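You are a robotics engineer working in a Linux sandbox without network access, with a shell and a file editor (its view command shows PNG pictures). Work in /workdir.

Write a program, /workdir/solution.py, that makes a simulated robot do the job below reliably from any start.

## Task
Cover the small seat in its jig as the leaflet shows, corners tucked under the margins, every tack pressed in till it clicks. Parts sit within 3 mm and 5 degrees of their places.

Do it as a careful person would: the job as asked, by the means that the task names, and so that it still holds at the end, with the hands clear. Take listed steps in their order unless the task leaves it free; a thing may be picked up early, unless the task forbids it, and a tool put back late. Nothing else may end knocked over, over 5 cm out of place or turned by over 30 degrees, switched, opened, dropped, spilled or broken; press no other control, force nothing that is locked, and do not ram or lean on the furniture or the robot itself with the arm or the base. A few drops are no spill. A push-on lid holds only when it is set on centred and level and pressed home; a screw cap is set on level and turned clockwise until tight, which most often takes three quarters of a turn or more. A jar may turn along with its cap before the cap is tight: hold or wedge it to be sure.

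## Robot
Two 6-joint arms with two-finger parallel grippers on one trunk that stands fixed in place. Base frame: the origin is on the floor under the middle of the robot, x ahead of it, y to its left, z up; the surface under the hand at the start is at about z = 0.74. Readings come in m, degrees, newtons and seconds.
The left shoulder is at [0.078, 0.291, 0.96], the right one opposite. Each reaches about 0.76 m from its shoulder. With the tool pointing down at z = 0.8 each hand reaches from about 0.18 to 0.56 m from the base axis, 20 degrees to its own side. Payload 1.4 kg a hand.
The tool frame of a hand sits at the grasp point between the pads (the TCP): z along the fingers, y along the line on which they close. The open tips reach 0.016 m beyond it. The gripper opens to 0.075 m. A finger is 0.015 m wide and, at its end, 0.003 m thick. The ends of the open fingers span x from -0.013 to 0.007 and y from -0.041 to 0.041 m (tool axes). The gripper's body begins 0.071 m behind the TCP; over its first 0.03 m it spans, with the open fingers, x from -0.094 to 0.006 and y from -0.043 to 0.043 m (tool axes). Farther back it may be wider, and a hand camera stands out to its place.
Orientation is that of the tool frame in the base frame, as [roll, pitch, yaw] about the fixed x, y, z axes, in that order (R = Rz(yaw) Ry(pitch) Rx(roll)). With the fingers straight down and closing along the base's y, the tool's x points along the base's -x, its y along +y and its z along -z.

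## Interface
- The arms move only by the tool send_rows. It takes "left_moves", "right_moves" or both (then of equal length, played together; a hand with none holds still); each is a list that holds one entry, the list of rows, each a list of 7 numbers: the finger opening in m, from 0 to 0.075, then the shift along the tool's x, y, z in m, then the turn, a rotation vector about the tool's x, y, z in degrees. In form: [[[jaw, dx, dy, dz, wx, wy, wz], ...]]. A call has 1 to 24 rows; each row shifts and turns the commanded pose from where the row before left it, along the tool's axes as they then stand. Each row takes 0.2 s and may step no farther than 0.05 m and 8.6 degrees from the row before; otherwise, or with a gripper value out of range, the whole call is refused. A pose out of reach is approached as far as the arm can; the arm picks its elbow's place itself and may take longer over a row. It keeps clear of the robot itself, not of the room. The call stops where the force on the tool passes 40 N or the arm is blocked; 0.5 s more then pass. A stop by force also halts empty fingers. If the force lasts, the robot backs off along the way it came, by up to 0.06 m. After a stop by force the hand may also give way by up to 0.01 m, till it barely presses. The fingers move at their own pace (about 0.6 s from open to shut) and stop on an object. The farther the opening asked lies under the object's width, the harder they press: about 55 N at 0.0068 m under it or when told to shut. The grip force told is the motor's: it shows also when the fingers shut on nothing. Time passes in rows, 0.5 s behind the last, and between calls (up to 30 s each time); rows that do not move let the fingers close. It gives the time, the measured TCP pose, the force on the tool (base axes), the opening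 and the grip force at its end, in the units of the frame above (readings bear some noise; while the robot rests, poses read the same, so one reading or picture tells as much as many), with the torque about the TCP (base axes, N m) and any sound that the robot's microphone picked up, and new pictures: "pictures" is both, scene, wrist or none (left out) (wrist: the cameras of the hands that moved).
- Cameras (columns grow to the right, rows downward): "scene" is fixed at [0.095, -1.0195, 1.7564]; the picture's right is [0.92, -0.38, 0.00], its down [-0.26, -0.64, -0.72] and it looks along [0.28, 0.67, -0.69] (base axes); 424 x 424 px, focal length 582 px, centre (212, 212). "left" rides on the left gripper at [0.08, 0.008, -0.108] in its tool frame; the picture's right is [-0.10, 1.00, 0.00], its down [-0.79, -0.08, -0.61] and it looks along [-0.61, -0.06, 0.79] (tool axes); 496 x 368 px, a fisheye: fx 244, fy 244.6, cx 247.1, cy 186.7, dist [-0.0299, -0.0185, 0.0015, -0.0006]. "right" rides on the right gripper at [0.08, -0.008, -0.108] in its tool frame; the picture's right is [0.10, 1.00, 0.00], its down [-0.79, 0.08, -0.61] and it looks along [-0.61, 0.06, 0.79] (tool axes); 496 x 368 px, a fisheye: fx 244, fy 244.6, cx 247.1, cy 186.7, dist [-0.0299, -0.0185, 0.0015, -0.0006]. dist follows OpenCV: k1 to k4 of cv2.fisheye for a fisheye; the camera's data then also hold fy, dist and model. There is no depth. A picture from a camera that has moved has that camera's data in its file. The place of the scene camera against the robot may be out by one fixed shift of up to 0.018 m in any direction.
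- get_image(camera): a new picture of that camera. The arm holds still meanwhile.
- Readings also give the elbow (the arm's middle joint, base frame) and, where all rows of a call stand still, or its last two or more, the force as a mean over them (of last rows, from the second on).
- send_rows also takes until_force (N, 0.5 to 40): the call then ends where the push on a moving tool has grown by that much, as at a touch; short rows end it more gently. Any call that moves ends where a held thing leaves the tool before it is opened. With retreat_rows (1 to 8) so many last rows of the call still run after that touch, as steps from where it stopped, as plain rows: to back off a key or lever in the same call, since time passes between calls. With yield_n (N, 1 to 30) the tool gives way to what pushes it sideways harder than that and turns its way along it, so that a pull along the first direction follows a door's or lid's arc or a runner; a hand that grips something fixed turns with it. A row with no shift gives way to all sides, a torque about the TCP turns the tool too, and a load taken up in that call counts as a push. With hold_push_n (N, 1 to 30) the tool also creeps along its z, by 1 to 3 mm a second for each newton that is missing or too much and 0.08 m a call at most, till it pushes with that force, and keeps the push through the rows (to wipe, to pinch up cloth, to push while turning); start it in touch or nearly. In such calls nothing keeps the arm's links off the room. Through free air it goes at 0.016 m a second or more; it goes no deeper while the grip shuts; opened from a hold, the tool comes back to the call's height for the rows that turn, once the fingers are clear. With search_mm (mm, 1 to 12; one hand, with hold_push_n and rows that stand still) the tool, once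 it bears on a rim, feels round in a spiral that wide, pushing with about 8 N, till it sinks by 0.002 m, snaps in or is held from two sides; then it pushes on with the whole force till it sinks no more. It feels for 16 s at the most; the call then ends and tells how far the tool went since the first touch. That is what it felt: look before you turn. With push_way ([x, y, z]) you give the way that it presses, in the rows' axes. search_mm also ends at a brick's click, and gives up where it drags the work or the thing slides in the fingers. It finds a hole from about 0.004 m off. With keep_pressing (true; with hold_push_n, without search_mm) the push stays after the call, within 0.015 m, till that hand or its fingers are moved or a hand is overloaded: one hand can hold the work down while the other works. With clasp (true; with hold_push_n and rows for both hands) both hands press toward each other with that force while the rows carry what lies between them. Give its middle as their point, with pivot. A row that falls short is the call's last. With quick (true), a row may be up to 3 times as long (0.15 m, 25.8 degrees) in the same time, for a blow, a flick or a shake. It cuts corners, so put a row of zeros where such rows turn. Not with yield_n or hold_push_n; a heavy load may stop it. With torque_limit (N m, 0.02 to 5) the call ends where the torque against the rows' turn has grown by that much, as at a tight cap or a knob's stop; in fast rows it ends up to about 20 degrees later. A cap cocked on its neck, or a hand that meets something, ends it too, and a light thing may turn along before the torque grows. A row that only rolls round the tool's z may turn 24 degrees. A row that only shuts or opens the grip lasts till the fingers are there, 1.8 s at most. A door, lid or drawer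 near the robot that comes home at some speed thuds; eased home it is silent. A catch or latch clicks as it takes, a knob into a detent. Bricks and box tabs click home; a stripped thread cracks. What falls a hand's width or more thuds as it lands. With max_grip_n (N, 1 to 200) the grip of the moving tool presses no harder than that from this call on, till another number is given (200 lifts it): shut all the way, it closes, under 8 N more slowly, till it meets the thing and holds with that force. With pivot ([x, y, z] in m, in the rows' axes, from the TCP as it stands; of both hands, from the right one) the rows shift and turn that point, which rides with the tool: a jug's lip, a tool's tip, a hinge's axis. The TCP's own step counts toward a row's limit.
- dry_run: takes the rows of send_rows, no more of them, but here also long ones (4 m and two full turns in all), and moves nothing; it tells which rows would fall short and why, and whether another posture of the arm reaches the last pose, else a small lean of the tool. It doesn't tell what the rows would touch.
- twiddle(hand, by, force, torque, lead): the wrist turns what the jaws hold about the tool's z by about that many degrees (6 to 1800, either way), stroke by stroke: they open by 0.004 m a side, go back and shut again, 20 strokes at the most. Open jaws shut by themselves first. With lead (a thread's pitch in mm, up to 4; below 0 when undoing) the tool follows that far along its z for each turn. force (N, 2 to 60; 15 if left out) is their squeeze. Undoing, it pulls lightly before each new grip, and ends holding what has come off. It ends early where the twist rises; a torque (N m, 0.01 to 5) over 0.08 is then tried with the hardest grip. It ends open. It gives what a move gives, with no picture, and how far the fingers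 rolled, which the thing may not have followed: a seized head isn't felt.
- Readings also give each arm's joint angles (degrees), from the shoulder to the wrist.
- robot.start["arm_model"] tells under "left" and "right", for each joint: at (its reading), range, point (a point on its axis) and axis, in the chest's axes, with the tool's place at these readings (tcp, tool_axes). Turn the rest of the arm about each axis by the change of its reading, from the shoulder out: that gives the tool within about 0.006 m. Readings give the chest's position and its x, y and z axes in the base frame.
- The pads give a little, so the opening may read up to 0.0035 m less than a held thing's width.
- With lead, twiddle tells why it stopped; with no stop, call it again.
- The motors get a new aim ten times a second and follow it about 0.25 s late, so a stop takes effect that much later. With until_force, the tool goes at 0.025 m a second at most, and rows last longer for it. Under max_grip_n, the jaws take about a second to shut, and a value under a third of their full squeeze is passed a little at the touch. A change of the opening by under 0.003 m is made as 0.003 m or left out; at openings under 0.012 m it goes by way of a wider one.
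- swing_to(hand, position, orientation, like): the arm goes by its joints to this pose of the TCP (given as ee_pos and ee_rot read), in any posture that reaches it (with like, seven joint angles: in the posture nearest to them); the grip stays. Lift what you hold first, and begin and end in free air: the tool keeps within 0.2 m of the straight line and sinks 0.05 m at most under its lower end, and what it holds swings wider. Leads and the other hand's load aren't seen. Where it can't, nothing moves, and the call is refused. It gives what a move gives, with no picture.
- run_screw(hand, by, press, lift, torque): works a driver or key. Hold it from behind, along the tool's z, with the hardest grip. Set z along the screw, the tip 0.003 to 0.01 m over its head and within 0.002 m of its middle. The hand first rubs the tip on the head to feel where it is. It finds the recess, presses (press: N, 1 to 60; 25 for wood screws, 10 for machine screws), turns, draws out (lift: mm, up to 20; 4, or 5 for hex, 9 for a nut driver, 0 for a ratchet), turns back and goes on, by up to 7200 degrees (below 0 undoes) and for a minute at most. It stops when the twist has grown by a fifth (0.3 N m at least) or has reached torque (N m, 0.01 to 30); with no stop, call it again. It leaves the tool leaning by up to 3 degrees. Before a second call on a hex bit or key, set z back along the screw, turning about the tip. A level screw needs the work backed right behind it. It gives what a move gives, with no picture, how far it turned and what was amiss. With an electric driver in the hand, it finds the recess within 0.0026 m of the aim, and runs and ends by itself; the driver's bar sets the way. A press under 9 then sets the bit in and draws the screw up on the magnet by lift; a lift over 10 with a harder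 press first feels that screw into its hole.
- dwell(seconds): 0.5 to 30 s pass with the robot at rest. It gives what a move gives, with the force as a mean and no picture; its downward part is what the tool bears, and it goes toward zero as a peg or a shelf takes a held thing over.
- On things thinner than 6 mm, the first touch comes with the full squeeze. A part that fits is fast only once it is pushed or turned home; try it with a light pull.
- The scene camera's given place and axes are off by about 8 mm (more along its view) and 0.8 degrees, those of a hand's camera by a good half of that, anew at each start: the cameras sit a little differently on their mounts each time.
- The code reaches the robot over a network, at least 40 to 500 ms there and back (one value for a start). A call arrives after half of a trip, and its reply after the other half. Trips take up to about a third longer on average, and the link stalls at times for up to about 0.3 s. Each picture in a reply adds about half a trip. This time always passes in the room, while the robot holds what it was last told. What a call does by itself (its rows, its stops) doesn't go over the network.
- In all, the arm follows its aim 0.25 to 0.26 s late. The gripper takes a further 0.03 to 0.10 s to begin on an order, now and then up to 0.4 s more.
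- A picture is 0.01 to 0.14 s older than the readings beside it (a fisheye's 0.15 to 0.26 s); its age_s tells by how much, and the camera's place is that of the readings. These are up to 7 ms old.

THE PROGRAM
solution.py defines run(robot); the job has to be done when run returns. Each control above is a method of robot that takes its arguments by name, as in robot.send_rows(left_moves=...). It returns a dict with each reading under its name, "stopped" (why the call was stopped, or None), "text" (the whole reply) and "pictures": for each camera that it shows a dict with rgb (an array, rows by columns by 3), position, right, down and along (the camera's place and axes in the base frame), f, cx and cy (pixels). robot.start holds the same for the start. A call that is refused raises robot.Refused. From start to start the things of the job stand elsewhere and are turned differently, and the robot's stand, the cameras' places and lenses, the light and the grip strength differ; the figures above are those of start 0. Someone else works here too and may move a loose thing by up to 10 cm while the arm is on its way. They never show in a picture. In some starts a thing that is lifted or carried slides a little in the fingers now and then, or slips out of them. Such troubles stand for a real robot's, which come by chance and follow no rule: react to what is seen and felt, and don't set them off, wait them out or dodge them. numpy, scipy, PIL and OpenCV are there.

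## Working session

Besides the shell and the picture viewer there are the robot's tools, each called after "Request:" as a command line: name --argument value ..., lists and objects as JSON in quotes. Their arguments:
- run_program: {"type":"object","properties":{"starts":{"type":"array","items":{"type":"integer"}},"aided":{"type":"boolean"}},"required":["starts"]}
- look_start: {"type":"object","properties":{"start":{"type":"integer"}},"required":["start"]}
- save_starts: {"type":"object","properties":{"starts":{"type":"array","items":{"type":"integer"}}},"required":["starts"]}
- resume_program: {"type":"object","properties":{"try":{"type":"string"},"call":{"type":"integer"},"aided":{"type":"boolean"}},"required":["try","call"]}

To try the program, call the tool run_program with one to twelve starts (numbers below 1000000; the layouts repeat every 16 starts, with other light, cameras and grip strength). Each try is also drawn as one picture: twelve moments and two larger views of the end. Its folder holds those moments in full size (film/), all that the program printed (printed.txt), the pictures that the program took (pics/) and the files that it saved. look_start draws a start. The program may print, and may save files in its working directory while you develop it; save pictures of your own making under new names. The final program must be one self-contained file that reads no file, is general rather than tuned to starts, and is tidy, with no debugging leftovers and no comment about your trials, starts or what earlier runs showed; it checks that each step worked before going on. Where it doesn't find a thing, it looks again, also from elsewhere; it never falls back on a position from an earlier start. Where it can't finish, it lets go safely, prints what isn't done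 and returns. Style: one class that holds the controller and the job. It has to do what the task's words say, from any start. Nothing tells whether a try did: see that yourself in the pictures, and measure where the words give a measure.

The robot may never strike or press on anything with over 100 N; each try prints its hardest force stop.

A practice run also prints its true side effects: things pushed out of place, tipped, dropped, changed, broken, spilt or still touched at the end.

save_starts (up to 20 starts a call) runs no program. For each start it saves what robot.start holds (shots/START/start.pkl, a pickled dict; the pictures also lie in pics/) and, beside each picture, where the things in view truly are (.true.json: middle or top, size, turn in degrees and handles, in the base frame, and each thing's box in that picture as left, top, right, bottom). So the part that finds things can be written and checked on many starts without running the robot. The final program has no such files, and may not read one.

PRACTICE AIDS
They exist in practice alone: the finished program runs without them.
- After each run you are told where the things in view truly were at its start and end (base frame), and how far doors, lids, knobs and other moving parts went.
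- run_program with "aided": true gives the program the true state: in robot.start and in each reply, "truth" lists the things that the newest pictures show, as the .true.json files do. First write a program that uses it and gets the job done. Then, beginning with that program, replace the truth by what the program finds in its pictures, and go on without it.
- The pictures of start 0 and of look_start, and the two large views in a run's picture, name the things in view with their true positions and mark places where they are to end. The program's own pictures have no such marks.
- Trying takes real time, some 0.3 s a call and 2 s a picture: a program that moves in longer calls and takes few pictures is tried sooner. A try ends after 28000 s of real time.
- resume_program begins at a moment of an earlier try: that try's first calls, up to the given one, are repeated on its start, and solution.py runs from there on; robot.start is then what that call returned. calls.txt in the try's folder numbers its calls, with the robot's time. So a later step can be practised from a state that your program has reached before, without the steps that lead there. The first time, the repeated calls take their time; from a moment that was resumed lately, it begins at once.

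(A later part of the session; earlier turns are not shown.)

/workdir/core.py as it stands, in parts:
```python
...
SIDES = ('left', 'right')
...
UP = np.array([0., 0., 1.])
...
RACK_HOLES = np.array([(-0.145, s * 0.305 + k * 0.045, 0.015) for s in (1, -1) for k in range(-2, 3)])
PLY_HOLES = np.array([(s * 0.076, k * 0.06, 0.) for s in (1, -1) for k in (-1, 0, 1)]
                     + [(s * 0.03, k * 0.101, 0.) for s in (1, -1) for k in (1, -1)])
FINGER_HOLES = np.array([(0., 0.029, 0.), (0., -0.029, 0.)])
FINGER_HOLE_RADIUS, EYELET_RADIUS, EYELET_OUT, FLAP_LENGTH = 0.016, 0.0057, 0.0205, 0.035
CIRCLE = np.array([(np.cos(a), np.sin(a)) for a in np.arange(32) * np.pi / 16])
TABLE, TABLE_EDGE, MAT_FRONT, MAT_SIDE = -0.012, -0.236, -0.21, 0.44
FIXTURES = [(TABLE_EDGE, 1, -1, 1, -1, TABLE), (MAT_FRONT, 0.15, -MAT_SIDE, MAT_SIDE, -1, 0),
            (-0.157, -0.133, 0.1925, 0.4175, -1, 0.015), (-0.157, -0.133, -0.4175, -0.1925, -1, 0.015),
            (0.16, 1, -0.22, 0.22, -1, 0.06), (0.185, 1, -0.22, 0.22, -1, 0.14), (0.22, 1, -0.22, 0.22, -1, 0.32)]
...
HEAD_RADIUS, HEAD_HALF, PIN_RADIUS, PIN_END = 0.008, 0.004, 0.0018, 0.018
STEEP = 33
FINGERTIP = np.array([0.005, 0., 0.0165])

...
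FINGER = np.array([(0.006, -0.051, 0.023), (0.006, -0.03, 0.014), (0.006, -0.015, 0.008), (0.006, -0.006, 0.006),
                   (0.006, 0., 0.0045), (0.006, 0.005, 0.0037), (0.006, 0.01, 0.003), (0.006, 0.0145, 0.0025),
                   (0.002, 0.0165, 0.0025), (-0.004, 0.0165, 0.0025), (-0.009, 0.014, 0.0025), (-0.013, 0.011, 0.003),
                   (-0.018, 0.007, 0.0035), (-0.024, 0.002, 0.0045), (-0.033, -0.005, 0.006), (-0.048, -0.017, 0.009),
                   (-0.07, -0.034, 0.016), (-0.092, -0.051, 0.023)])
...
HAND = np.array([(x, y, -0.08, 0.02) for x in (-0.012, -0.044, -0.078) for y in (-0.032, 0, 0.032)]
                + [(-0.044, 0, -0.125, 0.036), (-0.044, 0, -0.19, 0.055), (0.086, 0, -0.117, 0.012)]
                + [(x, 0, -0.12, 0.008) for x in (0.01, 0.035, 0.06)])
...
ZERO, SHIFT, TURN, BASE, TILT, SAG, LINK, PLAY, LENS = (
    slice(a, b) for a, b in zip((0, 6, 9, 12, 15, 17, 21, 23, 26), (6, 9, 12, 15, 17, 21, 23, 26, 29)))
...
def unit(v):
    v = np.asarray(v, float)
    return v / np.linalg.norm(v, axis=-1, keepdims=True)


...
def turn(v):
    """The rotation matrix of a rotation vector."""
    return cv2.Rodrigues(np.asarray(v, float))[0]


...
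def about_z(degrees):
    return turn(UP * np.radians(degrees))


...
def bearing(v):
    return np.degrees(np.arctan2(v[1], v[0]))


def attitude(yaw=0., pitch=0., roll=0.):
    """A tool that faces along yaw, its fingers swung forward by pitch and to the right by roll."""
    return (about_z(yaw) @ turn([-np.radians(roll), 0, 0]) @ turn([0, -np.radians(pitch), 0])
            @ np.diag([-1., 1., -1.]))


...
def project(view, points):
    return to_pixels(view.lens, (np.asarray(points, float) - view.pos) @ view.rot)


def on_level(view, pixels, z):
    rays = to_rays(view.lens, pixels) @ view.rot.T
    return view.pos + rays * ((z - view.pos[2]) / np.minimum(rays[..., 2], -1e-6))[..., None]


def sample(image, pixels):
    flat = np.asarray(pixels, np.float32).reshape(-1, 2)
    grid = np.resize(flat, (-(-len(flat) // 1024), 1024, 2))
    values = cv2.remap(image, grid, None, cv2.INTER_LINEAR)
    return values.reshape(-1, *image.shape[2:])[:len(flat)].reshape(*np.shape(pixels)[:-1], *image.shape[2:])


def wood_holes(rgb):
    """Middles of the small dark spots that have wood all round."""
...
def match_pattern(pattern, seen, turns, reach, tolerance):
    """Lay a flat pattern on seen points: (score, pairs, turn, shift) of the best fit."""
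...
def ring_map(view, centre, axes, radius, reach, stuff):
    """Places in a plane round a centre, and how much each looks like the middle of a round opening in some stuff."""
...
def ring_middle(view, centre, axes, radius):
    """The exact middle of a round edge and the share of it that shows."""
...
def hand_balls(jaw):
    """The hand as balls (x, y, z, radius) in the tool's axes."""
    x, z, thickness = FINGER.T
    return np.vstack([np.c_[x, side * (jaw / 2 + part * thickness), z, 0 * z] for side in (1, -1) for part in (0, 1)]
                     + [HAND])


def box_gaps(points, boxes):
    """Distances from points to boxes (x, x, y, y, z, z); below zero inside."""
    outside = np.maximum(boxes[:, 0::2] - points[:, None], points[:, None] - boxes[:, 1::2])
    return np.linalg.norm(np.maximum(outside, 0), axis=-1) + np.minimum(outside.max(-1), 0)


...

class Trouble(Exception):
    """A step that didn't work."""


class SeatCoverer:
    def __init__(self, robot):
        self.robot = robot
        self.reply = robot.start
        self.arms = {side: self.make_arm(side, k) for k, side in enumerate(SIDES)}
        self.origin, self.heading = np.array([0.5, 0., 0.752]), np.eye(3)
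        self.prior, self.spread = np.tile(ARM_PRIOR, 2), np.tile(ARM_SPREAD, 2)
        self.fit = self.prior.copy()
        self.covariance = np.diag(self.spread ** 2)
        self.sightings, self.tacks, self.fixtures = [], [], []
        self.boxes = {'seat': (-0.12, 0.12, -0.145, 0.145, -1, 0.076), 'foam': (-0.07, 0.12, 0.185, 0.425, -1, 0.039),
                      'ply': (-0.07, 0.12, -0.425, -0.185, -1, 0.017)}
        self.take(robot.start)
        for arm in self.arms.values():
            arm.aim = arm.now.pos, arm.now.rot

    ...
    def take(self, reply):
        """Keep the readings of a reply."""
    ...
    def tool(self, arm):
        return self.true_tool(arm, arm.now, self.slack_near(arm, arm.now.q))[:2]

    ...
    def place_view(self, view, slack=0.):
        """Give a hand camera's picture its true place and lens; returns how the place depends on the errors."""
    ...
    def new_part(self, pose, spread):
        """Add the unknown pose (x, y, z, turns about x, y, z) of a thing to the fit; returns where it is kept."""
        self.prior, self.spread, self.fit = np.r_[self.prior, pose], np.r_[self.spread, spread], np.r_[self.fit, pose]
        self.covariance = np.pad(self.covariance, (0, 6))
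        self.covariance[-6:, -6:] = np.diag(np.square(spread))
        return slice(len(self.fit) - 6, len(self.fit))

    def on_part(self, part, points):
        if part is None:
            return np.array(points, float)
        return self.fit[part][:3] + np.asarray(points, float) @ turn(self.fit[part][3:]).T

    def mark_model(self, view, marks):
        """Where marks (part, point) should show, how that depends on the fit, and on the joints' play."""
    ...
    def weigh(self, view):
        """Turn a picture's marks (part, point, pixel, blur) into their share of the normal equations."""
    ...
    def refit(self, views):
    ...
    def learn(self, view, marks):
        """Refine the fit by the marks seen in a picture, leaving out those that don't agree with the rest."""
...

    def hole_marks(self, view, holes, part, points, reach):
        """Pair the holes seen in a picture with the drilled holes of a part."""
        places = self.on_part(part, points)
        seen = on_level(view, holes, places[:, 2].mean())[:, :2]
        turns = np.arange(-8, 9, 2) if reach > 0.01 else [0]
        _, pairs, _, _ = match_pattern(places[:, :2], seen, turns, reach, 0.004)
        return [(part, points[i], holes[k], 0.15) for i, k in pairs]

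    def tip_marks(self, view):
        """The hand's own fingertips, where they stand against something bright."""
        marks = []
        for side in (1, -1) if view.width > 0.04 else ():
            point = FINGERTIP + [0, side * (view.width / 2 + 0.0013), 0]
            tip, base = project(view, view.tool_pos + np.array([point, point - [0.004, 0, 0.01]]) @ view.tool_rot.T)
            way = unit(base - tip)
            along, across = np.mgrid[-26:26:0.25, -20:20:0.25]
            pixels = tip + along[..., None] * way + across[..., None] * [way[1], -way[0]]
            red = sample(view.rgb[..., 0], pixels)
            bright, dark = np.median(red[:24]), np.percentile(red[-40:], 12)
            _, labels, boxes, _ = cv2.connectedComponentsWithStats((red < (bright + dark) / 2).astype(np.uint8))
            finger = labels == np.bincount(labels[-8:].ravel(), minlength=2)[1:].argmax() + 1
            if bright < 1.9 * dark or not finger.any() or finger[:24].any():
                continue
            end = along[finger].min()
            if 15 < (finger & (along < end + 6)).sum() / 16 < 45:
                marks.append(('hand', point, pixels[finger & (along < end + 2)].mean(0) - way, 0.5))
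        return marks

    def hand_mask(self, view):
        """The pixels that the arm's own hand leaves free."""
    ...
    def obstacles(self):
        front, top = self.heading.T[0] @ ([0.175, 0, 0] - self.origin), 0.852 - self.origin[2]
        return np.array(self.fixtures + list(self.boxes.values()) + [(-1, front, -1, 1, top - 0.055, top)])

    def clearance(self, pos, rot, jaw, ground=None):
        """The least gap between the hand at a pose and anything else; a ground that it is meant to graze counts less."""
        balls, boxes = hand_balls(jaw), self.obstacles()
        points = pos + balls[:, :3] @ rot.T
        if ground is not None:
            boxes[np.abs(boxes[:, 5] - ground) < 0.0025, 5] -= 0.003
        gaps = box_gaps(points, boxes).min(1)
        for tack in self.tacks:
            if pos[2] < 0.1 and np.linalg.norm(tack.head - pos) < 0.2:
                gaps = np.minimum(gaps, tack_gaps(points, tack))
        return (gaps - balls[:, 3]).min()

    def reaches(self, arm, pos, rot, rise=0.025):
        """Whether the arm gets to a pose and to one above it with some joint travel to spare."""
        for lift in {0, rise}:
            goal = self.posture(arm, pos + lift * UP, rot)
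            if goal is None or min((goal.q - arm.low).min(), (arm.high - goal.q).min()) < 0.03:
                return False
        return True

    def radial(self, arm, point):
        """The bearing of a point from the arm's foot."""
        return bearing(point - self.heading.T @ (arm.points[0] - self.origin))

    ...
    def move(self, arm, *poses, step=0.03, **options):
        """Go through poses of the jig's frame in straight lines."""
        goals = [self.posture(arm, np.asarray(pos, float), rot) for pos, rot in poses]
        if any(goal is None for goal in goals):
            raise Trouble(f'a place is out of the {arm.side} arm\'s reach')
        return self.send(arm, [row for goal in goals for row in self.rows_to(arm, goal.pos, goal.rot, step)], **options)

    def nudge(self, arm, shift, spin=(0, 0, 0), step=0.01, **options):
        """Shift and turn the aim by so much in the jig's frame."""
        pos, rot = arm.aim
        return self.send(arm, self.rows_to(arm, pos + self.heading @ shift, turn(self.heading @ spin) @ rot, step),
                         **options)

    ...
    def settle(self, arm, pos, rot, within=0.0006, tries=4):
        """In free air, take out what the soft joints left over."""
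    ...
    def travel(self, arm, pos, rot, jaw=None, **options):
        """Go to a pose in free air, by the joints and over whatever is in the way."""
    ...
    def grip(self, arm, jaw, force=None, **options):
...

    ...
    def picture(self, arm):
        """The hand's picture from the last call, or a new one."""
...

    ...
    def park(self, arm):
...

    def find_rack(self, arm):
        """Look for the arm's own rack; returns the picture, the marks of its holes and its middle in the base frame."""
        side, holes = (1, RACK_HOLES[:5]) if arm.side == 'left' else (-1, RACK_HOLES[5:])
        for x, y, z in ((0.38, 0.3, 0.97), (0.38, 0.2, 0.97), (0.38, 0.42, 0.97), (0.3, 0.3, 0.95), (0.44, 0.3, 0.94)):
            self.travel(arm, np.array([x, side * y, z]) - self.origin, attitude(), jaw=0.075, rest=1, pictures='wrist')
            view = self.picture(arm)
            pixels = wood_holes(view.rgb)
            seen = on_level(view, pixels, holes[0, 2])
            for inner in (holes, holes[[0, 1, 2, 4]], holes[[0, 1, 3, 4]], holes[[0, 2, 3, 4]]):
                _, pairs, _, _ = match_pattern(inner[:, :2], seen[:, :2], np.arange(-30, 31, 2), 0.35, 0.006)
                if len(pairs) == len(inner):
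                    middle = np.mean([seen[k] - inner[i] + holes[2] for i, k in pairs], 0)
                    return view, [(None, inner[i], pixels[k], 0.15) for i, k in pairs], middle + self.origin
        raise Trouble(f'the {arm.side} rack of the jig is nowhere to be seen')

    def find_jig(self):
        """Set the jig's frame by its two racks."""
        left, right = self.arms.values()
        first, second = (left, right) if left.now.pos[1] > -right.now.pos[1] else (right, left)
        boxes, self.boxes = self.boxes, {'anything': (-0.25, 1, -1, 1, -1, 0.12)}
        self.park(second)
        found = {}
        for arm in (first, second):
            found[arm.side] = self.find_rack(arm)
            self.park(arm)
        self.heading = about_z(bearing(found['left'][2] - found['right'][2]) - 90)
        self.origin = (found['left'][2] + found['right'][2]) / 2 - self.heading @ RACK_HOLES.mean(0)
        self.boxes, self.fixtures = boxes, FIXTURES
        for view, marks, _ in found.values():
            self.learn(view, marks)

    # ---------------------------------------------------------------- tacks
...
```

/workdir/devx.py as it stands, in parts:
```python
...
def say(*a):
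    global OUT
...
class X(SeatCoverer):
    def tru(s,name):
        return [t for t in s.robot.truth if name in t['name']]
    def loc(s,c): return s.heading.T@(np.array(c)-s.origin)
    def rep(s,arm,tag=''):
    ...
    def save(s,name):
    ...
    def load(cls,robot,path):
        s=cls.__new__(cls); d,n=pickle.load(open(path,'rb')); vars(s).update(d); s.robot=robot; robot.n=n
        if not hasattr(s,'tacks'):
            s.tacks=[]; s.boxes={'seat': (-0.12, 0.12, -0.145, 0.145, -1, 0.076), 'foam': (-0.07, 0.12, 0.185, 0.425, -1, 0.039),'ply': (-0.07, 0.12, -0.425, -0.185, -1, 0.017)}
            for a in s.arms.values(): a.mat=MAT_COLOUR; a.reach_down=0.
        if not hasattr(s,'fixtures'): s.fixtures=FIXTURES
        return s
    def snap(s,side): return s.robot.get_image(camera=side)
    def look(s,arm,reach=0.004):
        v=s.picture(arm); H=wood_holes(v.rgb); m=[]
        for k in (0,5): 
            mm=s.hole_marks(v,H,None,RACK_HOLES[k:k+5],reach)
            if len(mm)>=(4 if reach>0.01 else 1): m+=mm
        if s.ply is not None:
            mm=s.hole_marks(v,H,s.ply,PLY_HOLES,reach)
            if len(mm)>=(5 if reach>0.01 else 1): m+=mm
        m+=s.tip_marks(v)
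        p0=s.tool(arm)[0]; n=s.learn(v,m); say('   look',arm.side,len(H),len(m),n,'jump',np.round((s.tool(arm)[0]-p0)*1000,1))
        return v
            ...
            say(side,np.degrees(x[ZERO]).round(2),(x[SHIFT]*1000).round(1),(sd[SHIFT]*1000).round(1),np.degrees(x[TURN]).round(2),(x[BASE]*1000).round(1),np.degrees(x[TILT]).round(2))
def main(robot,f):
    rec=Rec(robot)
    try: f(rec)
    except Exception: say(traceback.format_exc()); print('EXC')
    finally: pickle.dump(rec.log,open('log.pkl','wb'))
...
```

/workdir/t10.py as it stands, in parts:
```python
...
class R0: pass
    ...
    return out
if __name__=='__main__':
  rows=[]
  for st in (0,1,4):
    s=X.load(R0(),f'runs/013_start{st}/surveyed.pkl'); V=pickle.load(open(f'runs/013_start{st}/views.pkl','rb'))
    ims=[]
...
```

View /workdir/v/a.png

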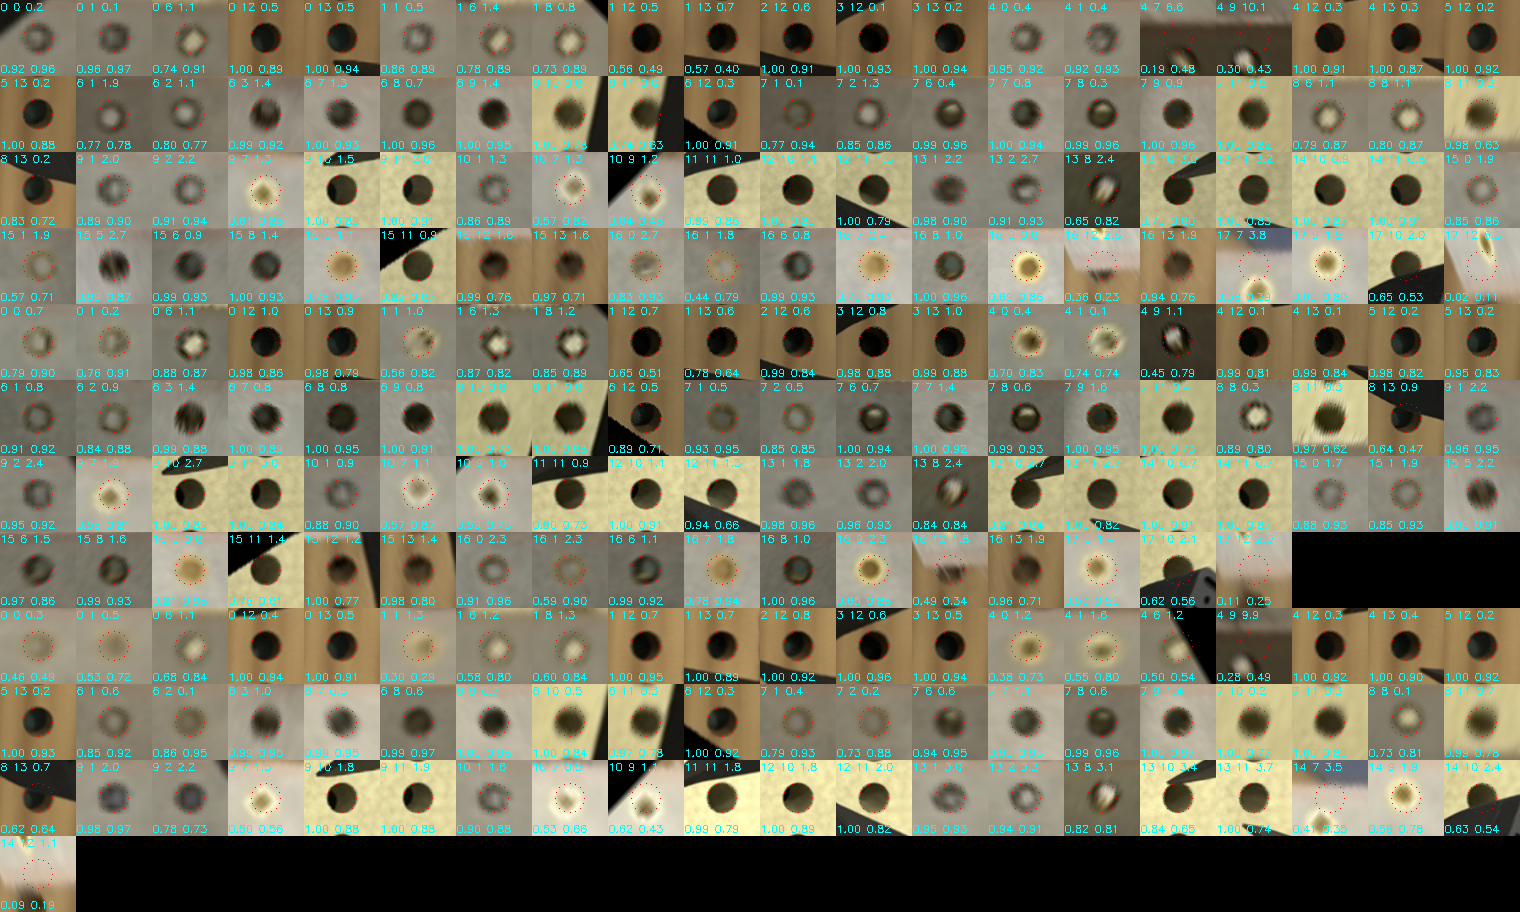

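```bash
cd /workdir && python3 - <<'E'
s=open('core.py').read()
a=s.index('    def hole_marks(self'); b=s.index('    def tip_marks(self')
s=s[:a]+'''    def doubts(self, view, part, points, normal):
        """How far from its place in a plane each point may show; infinite where it is out of sight."""
        pixels, jac, play = self.mark_model(view, [(part, point) for point in points])
        blur = np.sqrt((((jac @ self.covariance) * jac).sum(1) + (play ** 2).sum(1)).reshape(-1, 2).max(1))
        rays = self.on_part(part, points) - view.pos
        grain = (rays ** 2).sum(1) / (np.abs(rays @ normal) + 1e-6) / view.lens.focal[0]
        shows = sample(view.free, pixels.reshape(-1, 2)) * (np.abs(unit(rays) @ normal) > 0.3)
        return np.where(shows, (3 * blur + 1) * grain, np.inf), grain

    def hole_marks(self, view, holes, part, points):
        """Pair the holes seen in a picture with the drilled holes of a part."""
        places = self.on_part(part, points)
        reach = min(self.doubts(view, part, points, UP)[0].min() + 0.002, 0.022)
        seen = on_level(view, holes, places[:, 2].mean())[:, :2]
        _, pairs, _, _ = match_pattern(places[:, :2], seen, np.arange(-8, 9, 2) if reach > 0.008 else [0], reach, 0.004)
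        return [(part, points[i], holes[k], 0.15) for i, k in pairs if len(pairs) >= (1 if reach < 0.008 else 3)]

    def ring_marks(self, view, part, points, axes, radius, stuff):
        """Find the round openings of a part in a picture."""
        axes = axes @ turn(self.fit[part][3:]).T
        marks = []
        for point, reach, grain in zip(points, *self.doubts(view, part, points, np.cross(*axes))):
            if reach < 0.025 and radius > 2.5 * grain:
                places, scores = ring_map(view, self.on_part(part, point), axes, radius, reach, stuff)
                middle, share = ring_middle(view, places[scores.argmax()], axes, radius)
                if scores.max() > 0.55 and share > 0.65:
                    marks.append((part, point, project(view, middle), 0.3 / share ** 2))
        return marks

    def find_marks(self, view):
        holes = wood_holes(view.rgb)
        marks = self.tip_marks(view)
        for rack in (RACK_HOLES[:5], RACK_HOLES[5:]):
            marks += self.hole_marks(view, holes, None, rack)
        if self.ply.part and not self.ply.covered:
            marks += self.hole_marks(view, holes, self.ply.part, PLY_HOLES)
        for slab in (self.foam, self.ply):
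            if slab.part:
                marks += self.ring_marks(view, slab.part, FINGER_HOLES, np.eye(3)[:2], FINGER_HOLE_RADIUS, slab.name)
        for flap in self.margins:
            if flap.part:
                marks += self.ring_marks(view, flap.part, flap.eyelets, np.array([flap.axis, UP]), EYELET_RADIUS, 'linen')
        return marks

    def look(self, arm):
        """Take a picture and refine the fit by all that is known in it."""
        view = self.picture(arm)
        self.learn(view, self.find_marks(view))
        return view

'''+s[b:]
s=s.replace('''        self.take(robot.start)
        for arm in self.arms.values():
            arm.aim''','''        self.foam = Bag(name='foam', part=None, home=np.array([0.025, 0.305, 0.038]), seated=0.034, thickness=0.03)
        self.ply = Bag(name='ply', part=None, home=np.array([0.025, -0.305, 0.017]), seated=0.043, thickness=0.009,
                       covered=False)
        self.corners = [make_flap(f'{x} {y} corner', (i * 0.085, k * 0.11, 0.044), (-i, -k, 0), 0.01)
                        for x, i in (('back', 1), ('front', -1)) for y, k in (('left', 1), ('right', -1))]
        self.margins = [make_flap('back margin', (0.0965, 0, 0.046), (-1, 0, 0), 0.095),
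                        make_flap('left margin', (0, 0.1215, 0.046), (0, -1, 0), 0.07),
                        make_flap('right margin', (0, -0.1215, 0.046), (0, 1, 0), 0.07),
                        make_flap('front margin', (-0.0965, 0, 0.046), (1, 0, 0), 0.095)]
        self.take(robot.start)
        for arm in self.arms.values():
            arm.aim''')
s=s.replace('''class Trouble(Exception):''','''def make_flap(name, pivot, inward, half):
    """A piece of linen that turns about a level line: upright at 0 degrees, folded in at 90."""
    pivot, inward = np.array(pivot, float), unit(inward)
    axis = np.cross(UP, inward)
    eyelets = [(hole @ axis) * axis + EYELET_OUT * UP for hole in PLY_HOLES if (hole - pivot) @ inward < 0.022]
    return Bag(name=name, pivot=pivot, inward=inward, axis=axis, half=half, eyelets=np.array(eyelets), angle=-35.,
               part=None)


class Trouble(Exception):''')
s=s.replace('''    def on_part(self, part, points):''','''    def set_flap(self, flap, angle, doubt):
        flap.angle = angle
        flap.part = self.new_part(np.r_[flap.pivot, np.radians(angle) * flap.axis],
                                  np.r_[[0.0002] * 3, np.radians(doubt) * np.abs(flap.axis) + 1e-4])

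    def on_part(self, part, points):''')
open('core.py','w').write(s)
E
cat > t12.py <<'E'
import pickle,sys
from devx import *
import core
from t10 import R0
def replay(st,verbose=False):
    old=X.load(R0(),f'runs/013_start{st}/surveyed.pkl'); V=pickle.load(open(f'runs/013_start{st}/views.pkl','rb'))
    r=R0(); r.start=pickle.load(open(f'runs/013_start{st}/log.pkl','rb'))[0][2]
    s=SeatCoverer(r); s.origin,s.heading=old.origin,old.heading
    for v in old.sightings[:2]: s.learn(v,v.marks)
    for sl in (s.foam,s.ply): sl.part=s.new_part(np.r_[sl.home,0,0,0],[0.003,0.003,0.0003,0.002,0.002,0.03])
    for f in s.margins: s.set_flap(f,-35,3)
    for i,v in enumerate(V):
        s.place_view(v); v.free=s.hand_mask(v); m=s.find_marks(v); n=s.learn(v,m)
        if verbose: print(i,v.side,len(m),n)
    for _ in range(3): s.refit(s.sightings)
    return s
if __name__=='__main__':
  for st in (0,1,4):
    s=replay(st,st==0)
    print(st,'foam',s.fit[s.foam.part],'ply',s.fit[s.ply.part],[np.round(np.degrees(s.fit[f.part][3:]@f.axis),1) for f in s.margins])
    rows=[];rhs=[];res={}
    for v in s.sightings:
        s.weigh(v); s.place_view(v,v.slack)
        for m in v.marks:
            if m[0]=='hand': continue
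            P=s.on_part(*m[:2]); e=m[2]-project(v,P)
            kind='rack' if m[0] is None else 'foam' if m[0]==s.foam.part else 'ply%d'%(m[3]>0.2) if m[0]==s.ply.part else 'eye'
            res.setdefault(kind,[]).append(e)
            if kind=='eye':
                f=[f for f in s.margins if f.part==m[0]][0]; R=turn(s.fit[f.part][3:]); d=R@UP; n=R@f.inward; sg=np.sign(n@(v.pos-P))
                rows.append(np.array([(project(v,P+1e-3*u)-project(v,P)) for u in (d,n,sg*n,unit(m[1]*[1,1,0]+1e-12))]).T); rhs.append(e)
    print({k:(len(e),np.sqrt(np.mean(np.square(e))).round(2)) for k,e in res.items()},np.linalg.lstsq(np.vstack(rows),np.concatenate(rhs),rcond=None)[0])
    for a in s.arms.values():
        x=s.fit[a.params]; sd=np.sqrt(np.diag(s.covariance))[a.params]
        print(a.side,np.degrees(x[ZERO]).round(2),(x[SHIFT]*1000).round(1),(sd[SHIFT]*1000).round(1),np.degrees(x[TURN]).round(2),(x[BASE]*1000).round(1),np.degrees(x[TILT]).round(2))
E
time python3 t12.py
```

```text
0 right 17 17
1 right 10 10
2 right 16 16
3 right 15 15
4 right 14 14
5 right 11 11
6 right 15 14
7 right 11 11
8 right 15 15
9 left 8 8
10 left 5 5
11 left 7 7
12 left 6 6
13 left 4 4
14 left 2 2
15 left 7 6
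16 left 8 8
17 left 6 6
0 foam [ 0.0251  0.3052  0.0379  0.     -0.     -0.0012] ply [ 0.0251 -0.305   0.0169 -0.0015  0.0025 -0.0006] [np.float64(-33.0), np.float64(-33.5), np.float64(-32.7), np.float64(-33.1)]
{'rack': (57, np.float64(0.05)), 'ply0': (59, np.float64(0.07)), 'ply1': (13, np.float64(0.07)), 'eye': (31, np.float64(0.36)), 'foam': (8, np.float64(0.17))} [ 0.092  -0.3443  0.4415 -0.0379]
left [ 0.77 -0.33  0.35  1.21  1.05  2.55] [ 0.2 -2.2  3.9] [0.4 0.6 0.4] [-0.14 -0.47 -0.33] [5.6 7.4 0.3] [ 0.   -0.78]
right [-0.44  0.12  0.    0.46  1.02 -5.53] [-2.1 -4.7  2.1] [0.2 0.3 0.3] [-0.27  0.34  0.44] [-7.3 12.8 -2. ] [-0.05 -1.55]
1 foam [ 0.0247  0.3052  0.038  -0.0001  0.     -0.0031] ply [ 0.0251 -0.305   0.0169 -0.0004  0.0017  0.0002] [np.float64(-35.3), np.float64(-34.3), np.float64(-32.5), np.float64(-32.7)]
{'rack': (60, np.float64(0.07)), 'ply0': (55, np.float64(0.07)), 'ply1': (12, np.float64(0.14)), 'eye': (32, np.float64(0.26)), 'foam': (7, np.float64(0.22))} [ 0.0823 -0.4113  0.4925 -0.094 ]
left [ 1.35 -0.55  0.32  0.53  2.26  2.42] [-3.8 -2.8 -3.1] [0.4 0.6 0.4] [-0.23 -0.31 -0.25] [-6.5 -3.2 -0.9] [-0.2  -0.61]
right [-0.37 -0.4  -0.16 -1.36 -0.01 -0.9 ] [-0.   1.2  2.6] [0.2 0.3 0.3] [-0.64 -0.59 -0.01] [-20.6  -2.6  -1.1] [-0.04 -0.92]
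4 foam [ 0.0252  0.3053  0.038   0.0001 -0.     -0.0012] ply [ 0.0251 -0.3051  0.0171 -0.0023  0.001  -0.0002] [np.float64(-33.1), np.float64(-35.4), np.float64(-32.9), np.float64(-35.0)]
{'rack': (55, np.float64(0.06)), 'ply0': (51, np.float64(0.07)), 'ply1': (10, np.float64(0.1)), 'eye': (15, np.float64(0.24)), 'foam': (4, np.float64(0.2))} [ 0.022  -0.1754  0.2506 -0.1775]
left [ 3.06  0.65  0.18  0.9   0.27 -1.68] [-0.4  1.   3.4] [0.4 0.6 0.5] [-0.43 -0.22  0.12] [20.3 14.8  0.8] [ 0.04 -1.41]
right [-2.77 -0.4   0.06 -2.15  0.99 -2.74] [-0.2  0.5 -5.9] [0.2 0.4 0.4] [-0.62 -0.51 -0.07] [-26.2  18.6  -1.9] [-0.08 -1.42]
real	0m4.269s
user	0m7.661s
sys	0m0.270s
```

```bash
cd /workdir && python3 - <<'E'
s=open('core.py').read()
s=s.replace('''                marks += self.ring_marks(view, flap.part, flap.eyelets, np.array([flap.axis, UP]), EYELET_RADIUS, 'linen')
''','''                facing = np.sign((view.pos - flap.pivot) @ turn(self.fit[flap.part][3:]) @ flap.inward)
                marks += self.ring_marks(view, flap.part, flap.eyelets + 0.001 * facing * flap.inward,
                                         np.array([flap.axis, UP]), EYELET_RADIUS, 'linen')
''')
s=s.replace('''        self.boxes = {'seat': (-0.12, 0.12, -0.145, 0.145, -1, 0.076), 'foam': (-0.07, 0.12, 0.185, 0.425, -1, 0.039),
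                      'ply': (-0.07, 0.12, -0.425, -0.185, -1, 0.017)}
''','''        self.boxes = {'anything': (-0.25, 1, -1, 1, -1, 0.12)}
''')
s=s.replace('''        balls, boxes = hand_balls(jaw), self.obstacles()
''','''        balls, boxes = HAND if jaw is None else hand_balls(jaw), self.obstacles()
''')
s=s.replace('''        flap.angle = angle
        flap.part = self.new_part(np.r_[flap.pivot, np.radians(angle) * flap.axis],
                                  np.r_[[0.0002] * 3, np.radians(doubt) * np.abs(flap.axis) + 1e-4])
''','''        flap.angle = angle
        edge = FLAP_LENGTH * turn(np.radians(angle) * flap.axis) @ UP
        self.boxes[flap.name] = bounds([flap.pivot + side * flap.half * flap.axis + out
                                        for side in (1, -1) for out in (0 * edge, edge)], 0.001)
        if len(flap.eyelets):
            flap.part = self.new_part(np.r_[flap.pivot, np.radians(angle) * flap.axis],
                                      np.r_[[0.0002] * 3, np.radians(doubt) * np.abs(flap.axis) + 1e-4])

    def set_slab(self, slab, pos, yaw, spread):
        slab.part = self.new_part(np.r_[pos, 0, 0, np.radians(yaw)], spread)
        self.boxes[slab.name] = bounds(self.on_part(slab.part, SLAB_CORNERS), 0)
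''')
s=s.replace('''if (hole - pivot) @ inward < 0.022]''','''if (hole - pivot) @ inward < 0.021]''')
s=s.replace('''def box_gaps(points, boxes):''','''def bounds(points, margin):
    """The box under and round some points."""
    low, high = np.min(points, 0) - margin, np.max(points, 0) + margin
    return low[0], high[0], low[1], high[1], -1, high[2]


def box_gaps(points, boxes):''')
s=s.replace('''CIRCLE = ''','''SLAB_CORNERS = np.array([(i * 0.094, k * 0.119, 0.) for i in (1, -1) for k in (1, -1)])
CIRCLE = ''',1)
s=s.replace('''        boxes, self.boxes = self.boxes, {'anything': (-0.25, 1, -1, 1, -1, 0.12)}
''','')
s=s.replace('''        self.boxes, self.fixtures = boxes, FIXTURES
        for view, marks, _ in found.values():
            self.learn(view, marks)
''','''        self.boxes, self.fixtures = {'seat': (-0.112, 0.112, -0.137, 0.137, -1, 0.046)}, FIXTURES
        for view, marks, _ in found.values():
            self.learn(view, marks)
        for flap in self.corners + self.margins:
            self.set_flap(flap, -35, 3)
        for slab in (self.foam, self.ply):
            self.boxes[slab.name] = bounds(slab.home + SLAB_CORNERS, 0)

    def survey(self):
        """Show each hand's camera the jig from many sides, which tells the arm's errors."""
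        for slab, side, arm in ((self.ply, -1, self.arms['right']), (self.foam, 1, self.arms['left'])):
            self.use(arm)
            for x, y, z, yaw, pitch in SURVEY:
                try:
                    self.travel(arm, (x, side * y, z), attitude(side * yaw, pitch), jaw=0.075, rest=1, pictures='wrist')
                except Trouble:
                    continue
                view = self.picture(arm)
                if slab.part is None:
                    self.spot_slab(view, slab, slab.home)
                self.learn(view, self.find_marks(view))
        feet = [self.heading.T @ (arm.points[0] - self.origin) + self.fit[arm.params][BASE] for arm in self.arms.values()]
        self.heading = about_z(90 - bearing(feet[0] - feet[1]))
        self.origin = np.mean([arm.points[0] for arm in self.arms.values()], 0) - self.heading @ np.mean(feet, 0)
        for _ in range(4):
            self.refit(self.sightings)

    # ---------------------------------------------------------------- the foam and the ply

    def spot_slab(self, view, slab, around):
        """Seek a slab's two finger holes in a picture and give the slab a fresh pose by them."""
        best = Bag(score=0.55, ends=None)
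        for z in {slab.home[2], slab.seated, slab.seated + 0.025, slab.seated + 0.05}:
            places, scores = ring_map(view, np.r_[around[:2], z], np.eye(3)[:2], FINGER_HOLE_RADIUS, 0.15, slab.name)
            ends = [places[scores.argmax()]]
            others = scores * (np.abs(np.linalg.norm(places - ends[0], axis=1) - 0.058) < 0.006)
            ends.append(places[others.argmax()])
            ends = np.array([ring_middle(view, end, np.eye(3)[:2], FINGER_HOLE_RADIUS)[0] for end in ends])
            scale = 0.058 / (np.linalg.norm(ends[0] - ends[1]) + 1e-6)
            if others.max() - abs(scale - 1) > best.score:
                best = Bag(score=others.max() - abs(scale - 1), ends=view.pos + scale * (ends - view.pos))
        if best.ends is None:
            return False
        middle, yaw = best.ends.mean(0), bearing(best.ends[0] - best.ends[1]) % 180 - 90
        if np.linalg.norm(middle - slab.home) < 0.02:
            middle = on_level(view, project(view, middle), slab.home[2])
            self.set_slab(slab, middle, yaw, [0.008, 0.008, 0.0003, 0.002, 0.002, 0.06])
        else:
            self.set_slab(slab, middle, yaw, [0.005, 0.005, 0.005, 0.02, 0.02, 0.03])
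        return True

    def find_slab(self, slab, around):
        """Look for a slab where it should be, and then all along its way to the seat."""
        slab.part = None
        for place in [around, around + [-0.07, 0, 0]] + [slab.home * [0, share, 1] for share in (0, 0.5, 1, 1.3, -0.4)]:
            for arm in self.nearest_arms(place):
                pose = self.slab_vantage(arm, place)
                if pose is not None:
                    self.use(arm)
                    self.travel(arm, *pose, jaw=0.075, rest=1, pictures='wrist')
                    view = self.picture(arm)
                    found = self.spot_slab(view, slab, place)
                    self.learn(view, self.find_marks(view))
                    if found:
                        return
                    break
        raise Trouble(f'the {slab.name} is nowhere to be seen')

    def slab_vantage(self, arm, place):
        for pitch, distance in ((5, 0.2), (15, 0.2), (25, 0.22), (35, 0.24)):
            rot = attitude(self.radial(arm, place), pitch)
            pos = place - rot @ (arm.camera_pos + distance * np.array([-0.3, 0, 0.954]))
            if self.clearance(pos, rot, 0.075) > 0.02 and self.reaches(arm, pos, rot, 0):
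                return pos, rot
        return None

    def plan_carry(self, slab):
        """The arm, its hold in the slab's axes and the height to let go at, with the hand as upright as can be."""
        middle, axes = self.fit[slab.part][:3], about_z(np.degrees(self.fit[slab.part][5]))
        goal = slab.seated * UP
        ways = [(abs(pitch - 22) / 10 + abs(roll) / 4 + drop / 0.008 + (arm is not self.active) / 2, k, pitch, roll, drop)
                for k, arm in enumerate(self.arms.values()) for pitch in (0, 10, 22, 28, 33, 37, 41, 45)
                for roll in range(-15, 16, 3) for drop in (0, 0.008, 0.016, 0.024)]
        for _, k, pitch, roll, drop in sorted(ways):
            arm, (pos, rot) = self.arms[SIDES[k]], slab_hold(pitch, roll)
            poses = (middle + axes @ pos, axes @ rot), (goal + drop * UP + pos, rot)
            if all(self.in_range(arm, p, r) and self.clearance(p, r, None) > 0.002 for p, r in poses) and all(
                    self.reaches(arm, p, r, CARRY + slab.thickness - p[2]) for p, r in poses):
                return arm, pos, rot, drop
        raise Trouble(f'neither arm can carry the {slab.name} from where it lies')

    def carry_slab(self, slab):
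        """Take a slab by its finger holes and let it down in the middle of the seat."""
        arm, offset, hold, drop = self.plan_carry(slab)
        self.use(arm)

        def grasp(rise):
            middle, axes = self.fit[slab.part][:3], about_z(np.degrees(self.fit[slab.part][5]))
            return middle + axes @ offset + rise * UP, axes @ hold

        self.travel(arm, *grasp(0.05), jaw=0.075, rest=1, pictures='wrist')
        if sum(mark[0] == slab.part for mark in self.look(arm).marks) < 2:
            raise Trouble(f'the {slab.name} isn\\'t where it was')
        arm.jaw = 0.054
        self.move(arm, grasp(0.019), rest=1)
        self.settle(arm, *grasp(0.019), within=0.001)
        self.nudge(arm, grasp(0)[0] - self.tool(arm)[0], step=0.006, rest=1)
        if self.tool(arm)[0][2] > grasp(0.005)[0][2]:
            raise Trouble(f'the fingers don\\'t go into the {slab.name}\\'s holes')
        if not 0.024 < self.grip(arm, 0, 15 if slab is self.foam else 35) < 0.048:
            raise Trouble(f'the fingers don\\'t get hold of the {slab.name}')
        self.rep(arm,'gripped')
        middle = self.fit[slab.part][:3].copy()
        pos, rot = self.tool(arm)
        offset[2] = pos[2] - middle[2]
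        inside = np.abs(middle[:2]).max() < 0.008 and middle[2] < slab.seated + 0.004
        level = slab.seated + 0.004 if inside else max(CARRY + slab.thickness, middle[2] + 0.02)
        slab.part = None
        self.move(arm, (np.r_[pos[:2], level + offset[2]], rot), step=0.015, rest=1, pictures='wrist')
        self.check_hold(arm, slab.name)
        self.rep(arm,'lifted'); self.slabs()
        self.move(arm, (level * UP + offset, hold), step=0.025, rest=1, pictures='wrist')
        self.look(arm)
        self.check_hold(arm, slab.name)
        self.settle(arm, level * UP + offset, hold, within=0.001)
        self.rep(arm,'over'); self.slabs()
        goal = (slab.seated + drop + 0.001) * UP + offset
        if not inside:
            above = goal + max(0.046 + slab.thickness - slab.seated - drop + 0.004, 0) * UP
            self.move(arm, (above, hold), step=0.01, rest=1)
            self.settle(arm, above, hold, within=0.001)
            self.rep(arm,'above'); self.slabs()
        self.move(arm, (goal, hold), step=0.006, rest=1, pictures='wrist')
        self.rep(arm,'down'); self.slabs()
        self.grip(arm, 0.053)
        self.nudge(arm, 0.04 * UP)
        self.boxes.pop(slab.name)

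    def check_hold(self, arm, name, least=0.02):
        if arm.width < least or self.reply['stopped']:
            raise Trouble(f'the {name} has left the fingers')

    def seat_slab(self, slab):
        around = slab.home
        for attempt in range(6):
            if slab.part is None:
                self.find_slab(slab, around)
            pose = self.fit[slab.part]
            self.rep(self.active,'found %s'%pose); self.slabs()
            if np.linalg.norm(pose[:2]) < 0.0012 + 0.0003 * attempt and abs(pose[5]) < 0.02 and pose[2] < slab.seated + 0.004:
                return
            self.carry_slab(slab)
            around = slab.seated * UP
        raise Trouble(f'the {slab.name} doesn\\'t sit in the middle of the seat')
''')
s=s.replace('''def bounds(points''','''def slab_hold(pitch, roll):
    """The tool's pose over the middle of a slab's top that has the fingertips in the middle of its holes."""
    rot = attitude(0, pitch, roll)
    outline = FINGER[:, :2] @ rot[:, ::2].T
    rim = outline[:, 2].min() + 0.011
    lowest = outline[:, 2].argmin()
    ends = [[np.interp(rim, half[:, 2], half[:, k]) for k in range(3)] for half in (outline[lowest:], outline[lowest::-1])]
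    return -np.mean(ends, 0), rot


def bounds(points''')
s=s.replace('''STEEP = 33
''','''STEEP, CARRY = 33, 0.098
SURVEY = [(-0.05, 0.3, 0.13, 0, 5), (-0.12, 0.3, 0.09, 0, 0), (-0.11, 0.28, 0.1, 60, 10), (-0.11, 0.3, 0.1, -70, 5),
          (-0.03, 0.305, 0.1, 0, 25), (-0.13, 0.22, 0.09, -20, -15), (-0.1, 0.16, 0.14, -50, 10),
          (-0.08, 0.08, 0.16, -35, 25), (-0.03, 0.04, 0.14, -25, 38)]
''')
s=s.replace('''    def radial(self, arm, point):''','''    def in_range(self, arm, pos, rot):
        """A quick test whether the wrist of a pose is near enough to the arm's foot."""
        wrist = self.origin + self.heading @ (pos - rot @ [0.044, 0, 0.2]) - arm.points[1]
        return np.linalg.norm(wrist) < 0.56

    def nearest_arms(self, point):
        return sorted(self.arms.values(), key=lambda arm: np.linalg.norm(self.origin + self.heading @ point - arm.points[0]))

    def radial(self, arm, point):''')
s=s.replace('''    def find_rack(self, arm):''','''    def use(self, arm):
        """One arm works at a time; the other waits at its side."""
        if self.active not in (None, arm):
            self.park(self.active)
        self.active = arm

    def find_rack(self, arm):''')
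s=s.replace('''        self.sightings, self.tacks, self.fixtures = [], [], []
''','''        self.sightings, self.tacks, self.fixtures, self.active = [], [], [], None
''')
s=s.replace("if self.active not in (None, arm):","if self.active is not None and self.active is not arm:")
open('core.py','w').write(s)

d=open('devx.py').read()
a=d.index('    def look(s,arm'); b=d.index('def main(robot')
d=d[:a]+'''    def learn(s,v,m):
        arm=s.arms[v.side]; p0=s.tool(arm)[0]; n=SeatCoverer.learn(s,v,m)
        if VERB[0]: say('   look',v.side,len(m),n,'jump',np.round((s.tool(arm)[0]-p0)*1000,1))
        return n
    def slabs(s):
        if s.robot.truth: say('      truth',[(t['name'][:9],np.round((np.array(t['centre'])-s.J())*1000).tolist(),t['yaw'],t['tilt']) for t in s.tru('foam')+s.tru('ply')],{t['name'].replace(' linen',''):t['now'] for t in s.tru('linen') if abs(t.get('now',-35)+35)>1})
    def J(s):
        c=np.array([[x,y,0.752] for x in (0.46,0.51,0.56) for y in (0.02,-0.03,-0.08,-0.13,-0.18)])
        return c[np.linalg.norm(c-s.origin,axis=1).argmin()]
VERB=[1]
'''+d[b:]
d=d.replace("def loc(s,c): return s.heading.T@(np.array(c)-s.origin)","def loc(s,c): return np.array(c)-s.J()")
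a=d.index("        if not hasattr(s,'tacks')"); b=d.index("        return s\n")
d=d[:a]+d[b:]
open('devx.py','w').write(d)
E
cat > t13.py <<'E'
from devx import *
from t12 import *
import time
s=replay(4); a=s.arms['left']
# wrist distance at limit of reach
for pitch in (0,20,40):
  for z in (0.03,0.13):
    for r in np.arange(0.75,0.3,-0.005):
        foot=s.heading.T@(a.points[0]-s.origin); p=np.r_[foot[:2]+[r,0],z]; R=attitude(0,pitch)
        if s.reaches(a,p,R,0): print(pitch,z,round(r,3),np.linalg.norm(s.origin+s.heading@(p-R@[0.044,0,0.2])-a.points[1]), np.linalg.norm(s.origin+s.heading@(p-R@[0.044,0,0.186])-a.points[1])); break
print(a.points, a.tcp, slab_hold(22,0),slab_hold(40,9)[0])
for f in s.corners+s.margins: print(f.name,len(f.eyelets))
E
python3 t13.py
```

```text
0 0.03 0.505 0.5321972090517061 0.531802472091307
0 0.13 0.475 0.5163669756223074 0.5132395673692048
20 0.03 0.59 0.5462541923795878 0.5505970328830929
20 0.13 0.565 0.5354778139925671 0.5372423901435177
40 0.03 0.67 0.5578973417748416 0.5669301928307304
40 0.13 0.655 0.5526651714538279 0.5596287127059709
[[0.0601 0.3    0.9191]
 [0.0769 0.2892 0.96  ]
 [0.1484 0.2432 1.2099]
 [0.3606 0.1068 1.2135]
 [0.3941 0.0853 1.1397]
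 [0.3609 0.1065 1.1042]] [0.3171 0.1058 0.9732] (array([-0.006, -0.   ,  0.005]), array([[-0.9272,  0.    ,  0.3746],
       [ 0.    ,  1.    ,  0.    ],
       [-0.3746,  0.    , -0.9272]])) [-0.0058  0.0006  0.0038]
back left corner 0
back right corner 0
front left corner 0
front right corner 0
back margin 3
left margin 2
right margin 2
front margin 3
```

```bash
cd /workdir && sed -i 's/np.linalg.norm(wrist) < 0.56$/np.linalg.norm(wrist) < 0.565/' core.py && cat > solution.py <<'E'
import sys; sys.path.insert(0,'/workdir')
from devx import *
def job(r):
    s=X(r); s.find_jig(); say(s.origin,bearing(s.heading[:,0]),s.robot.n); VERB[0]=0
    s.survey(); say(s.origin,bearing(s.heading[:,0]),s.robot.n); VERB[0]=1
    s.save('surveyed')
    s.seat_slab(s.foam); s.foam.part=None; s.save('foam')
    s.seat_slab(s.ply); s.save('ply')
def run(robot): main(robot,job)
E
```

```text
(no output)
```

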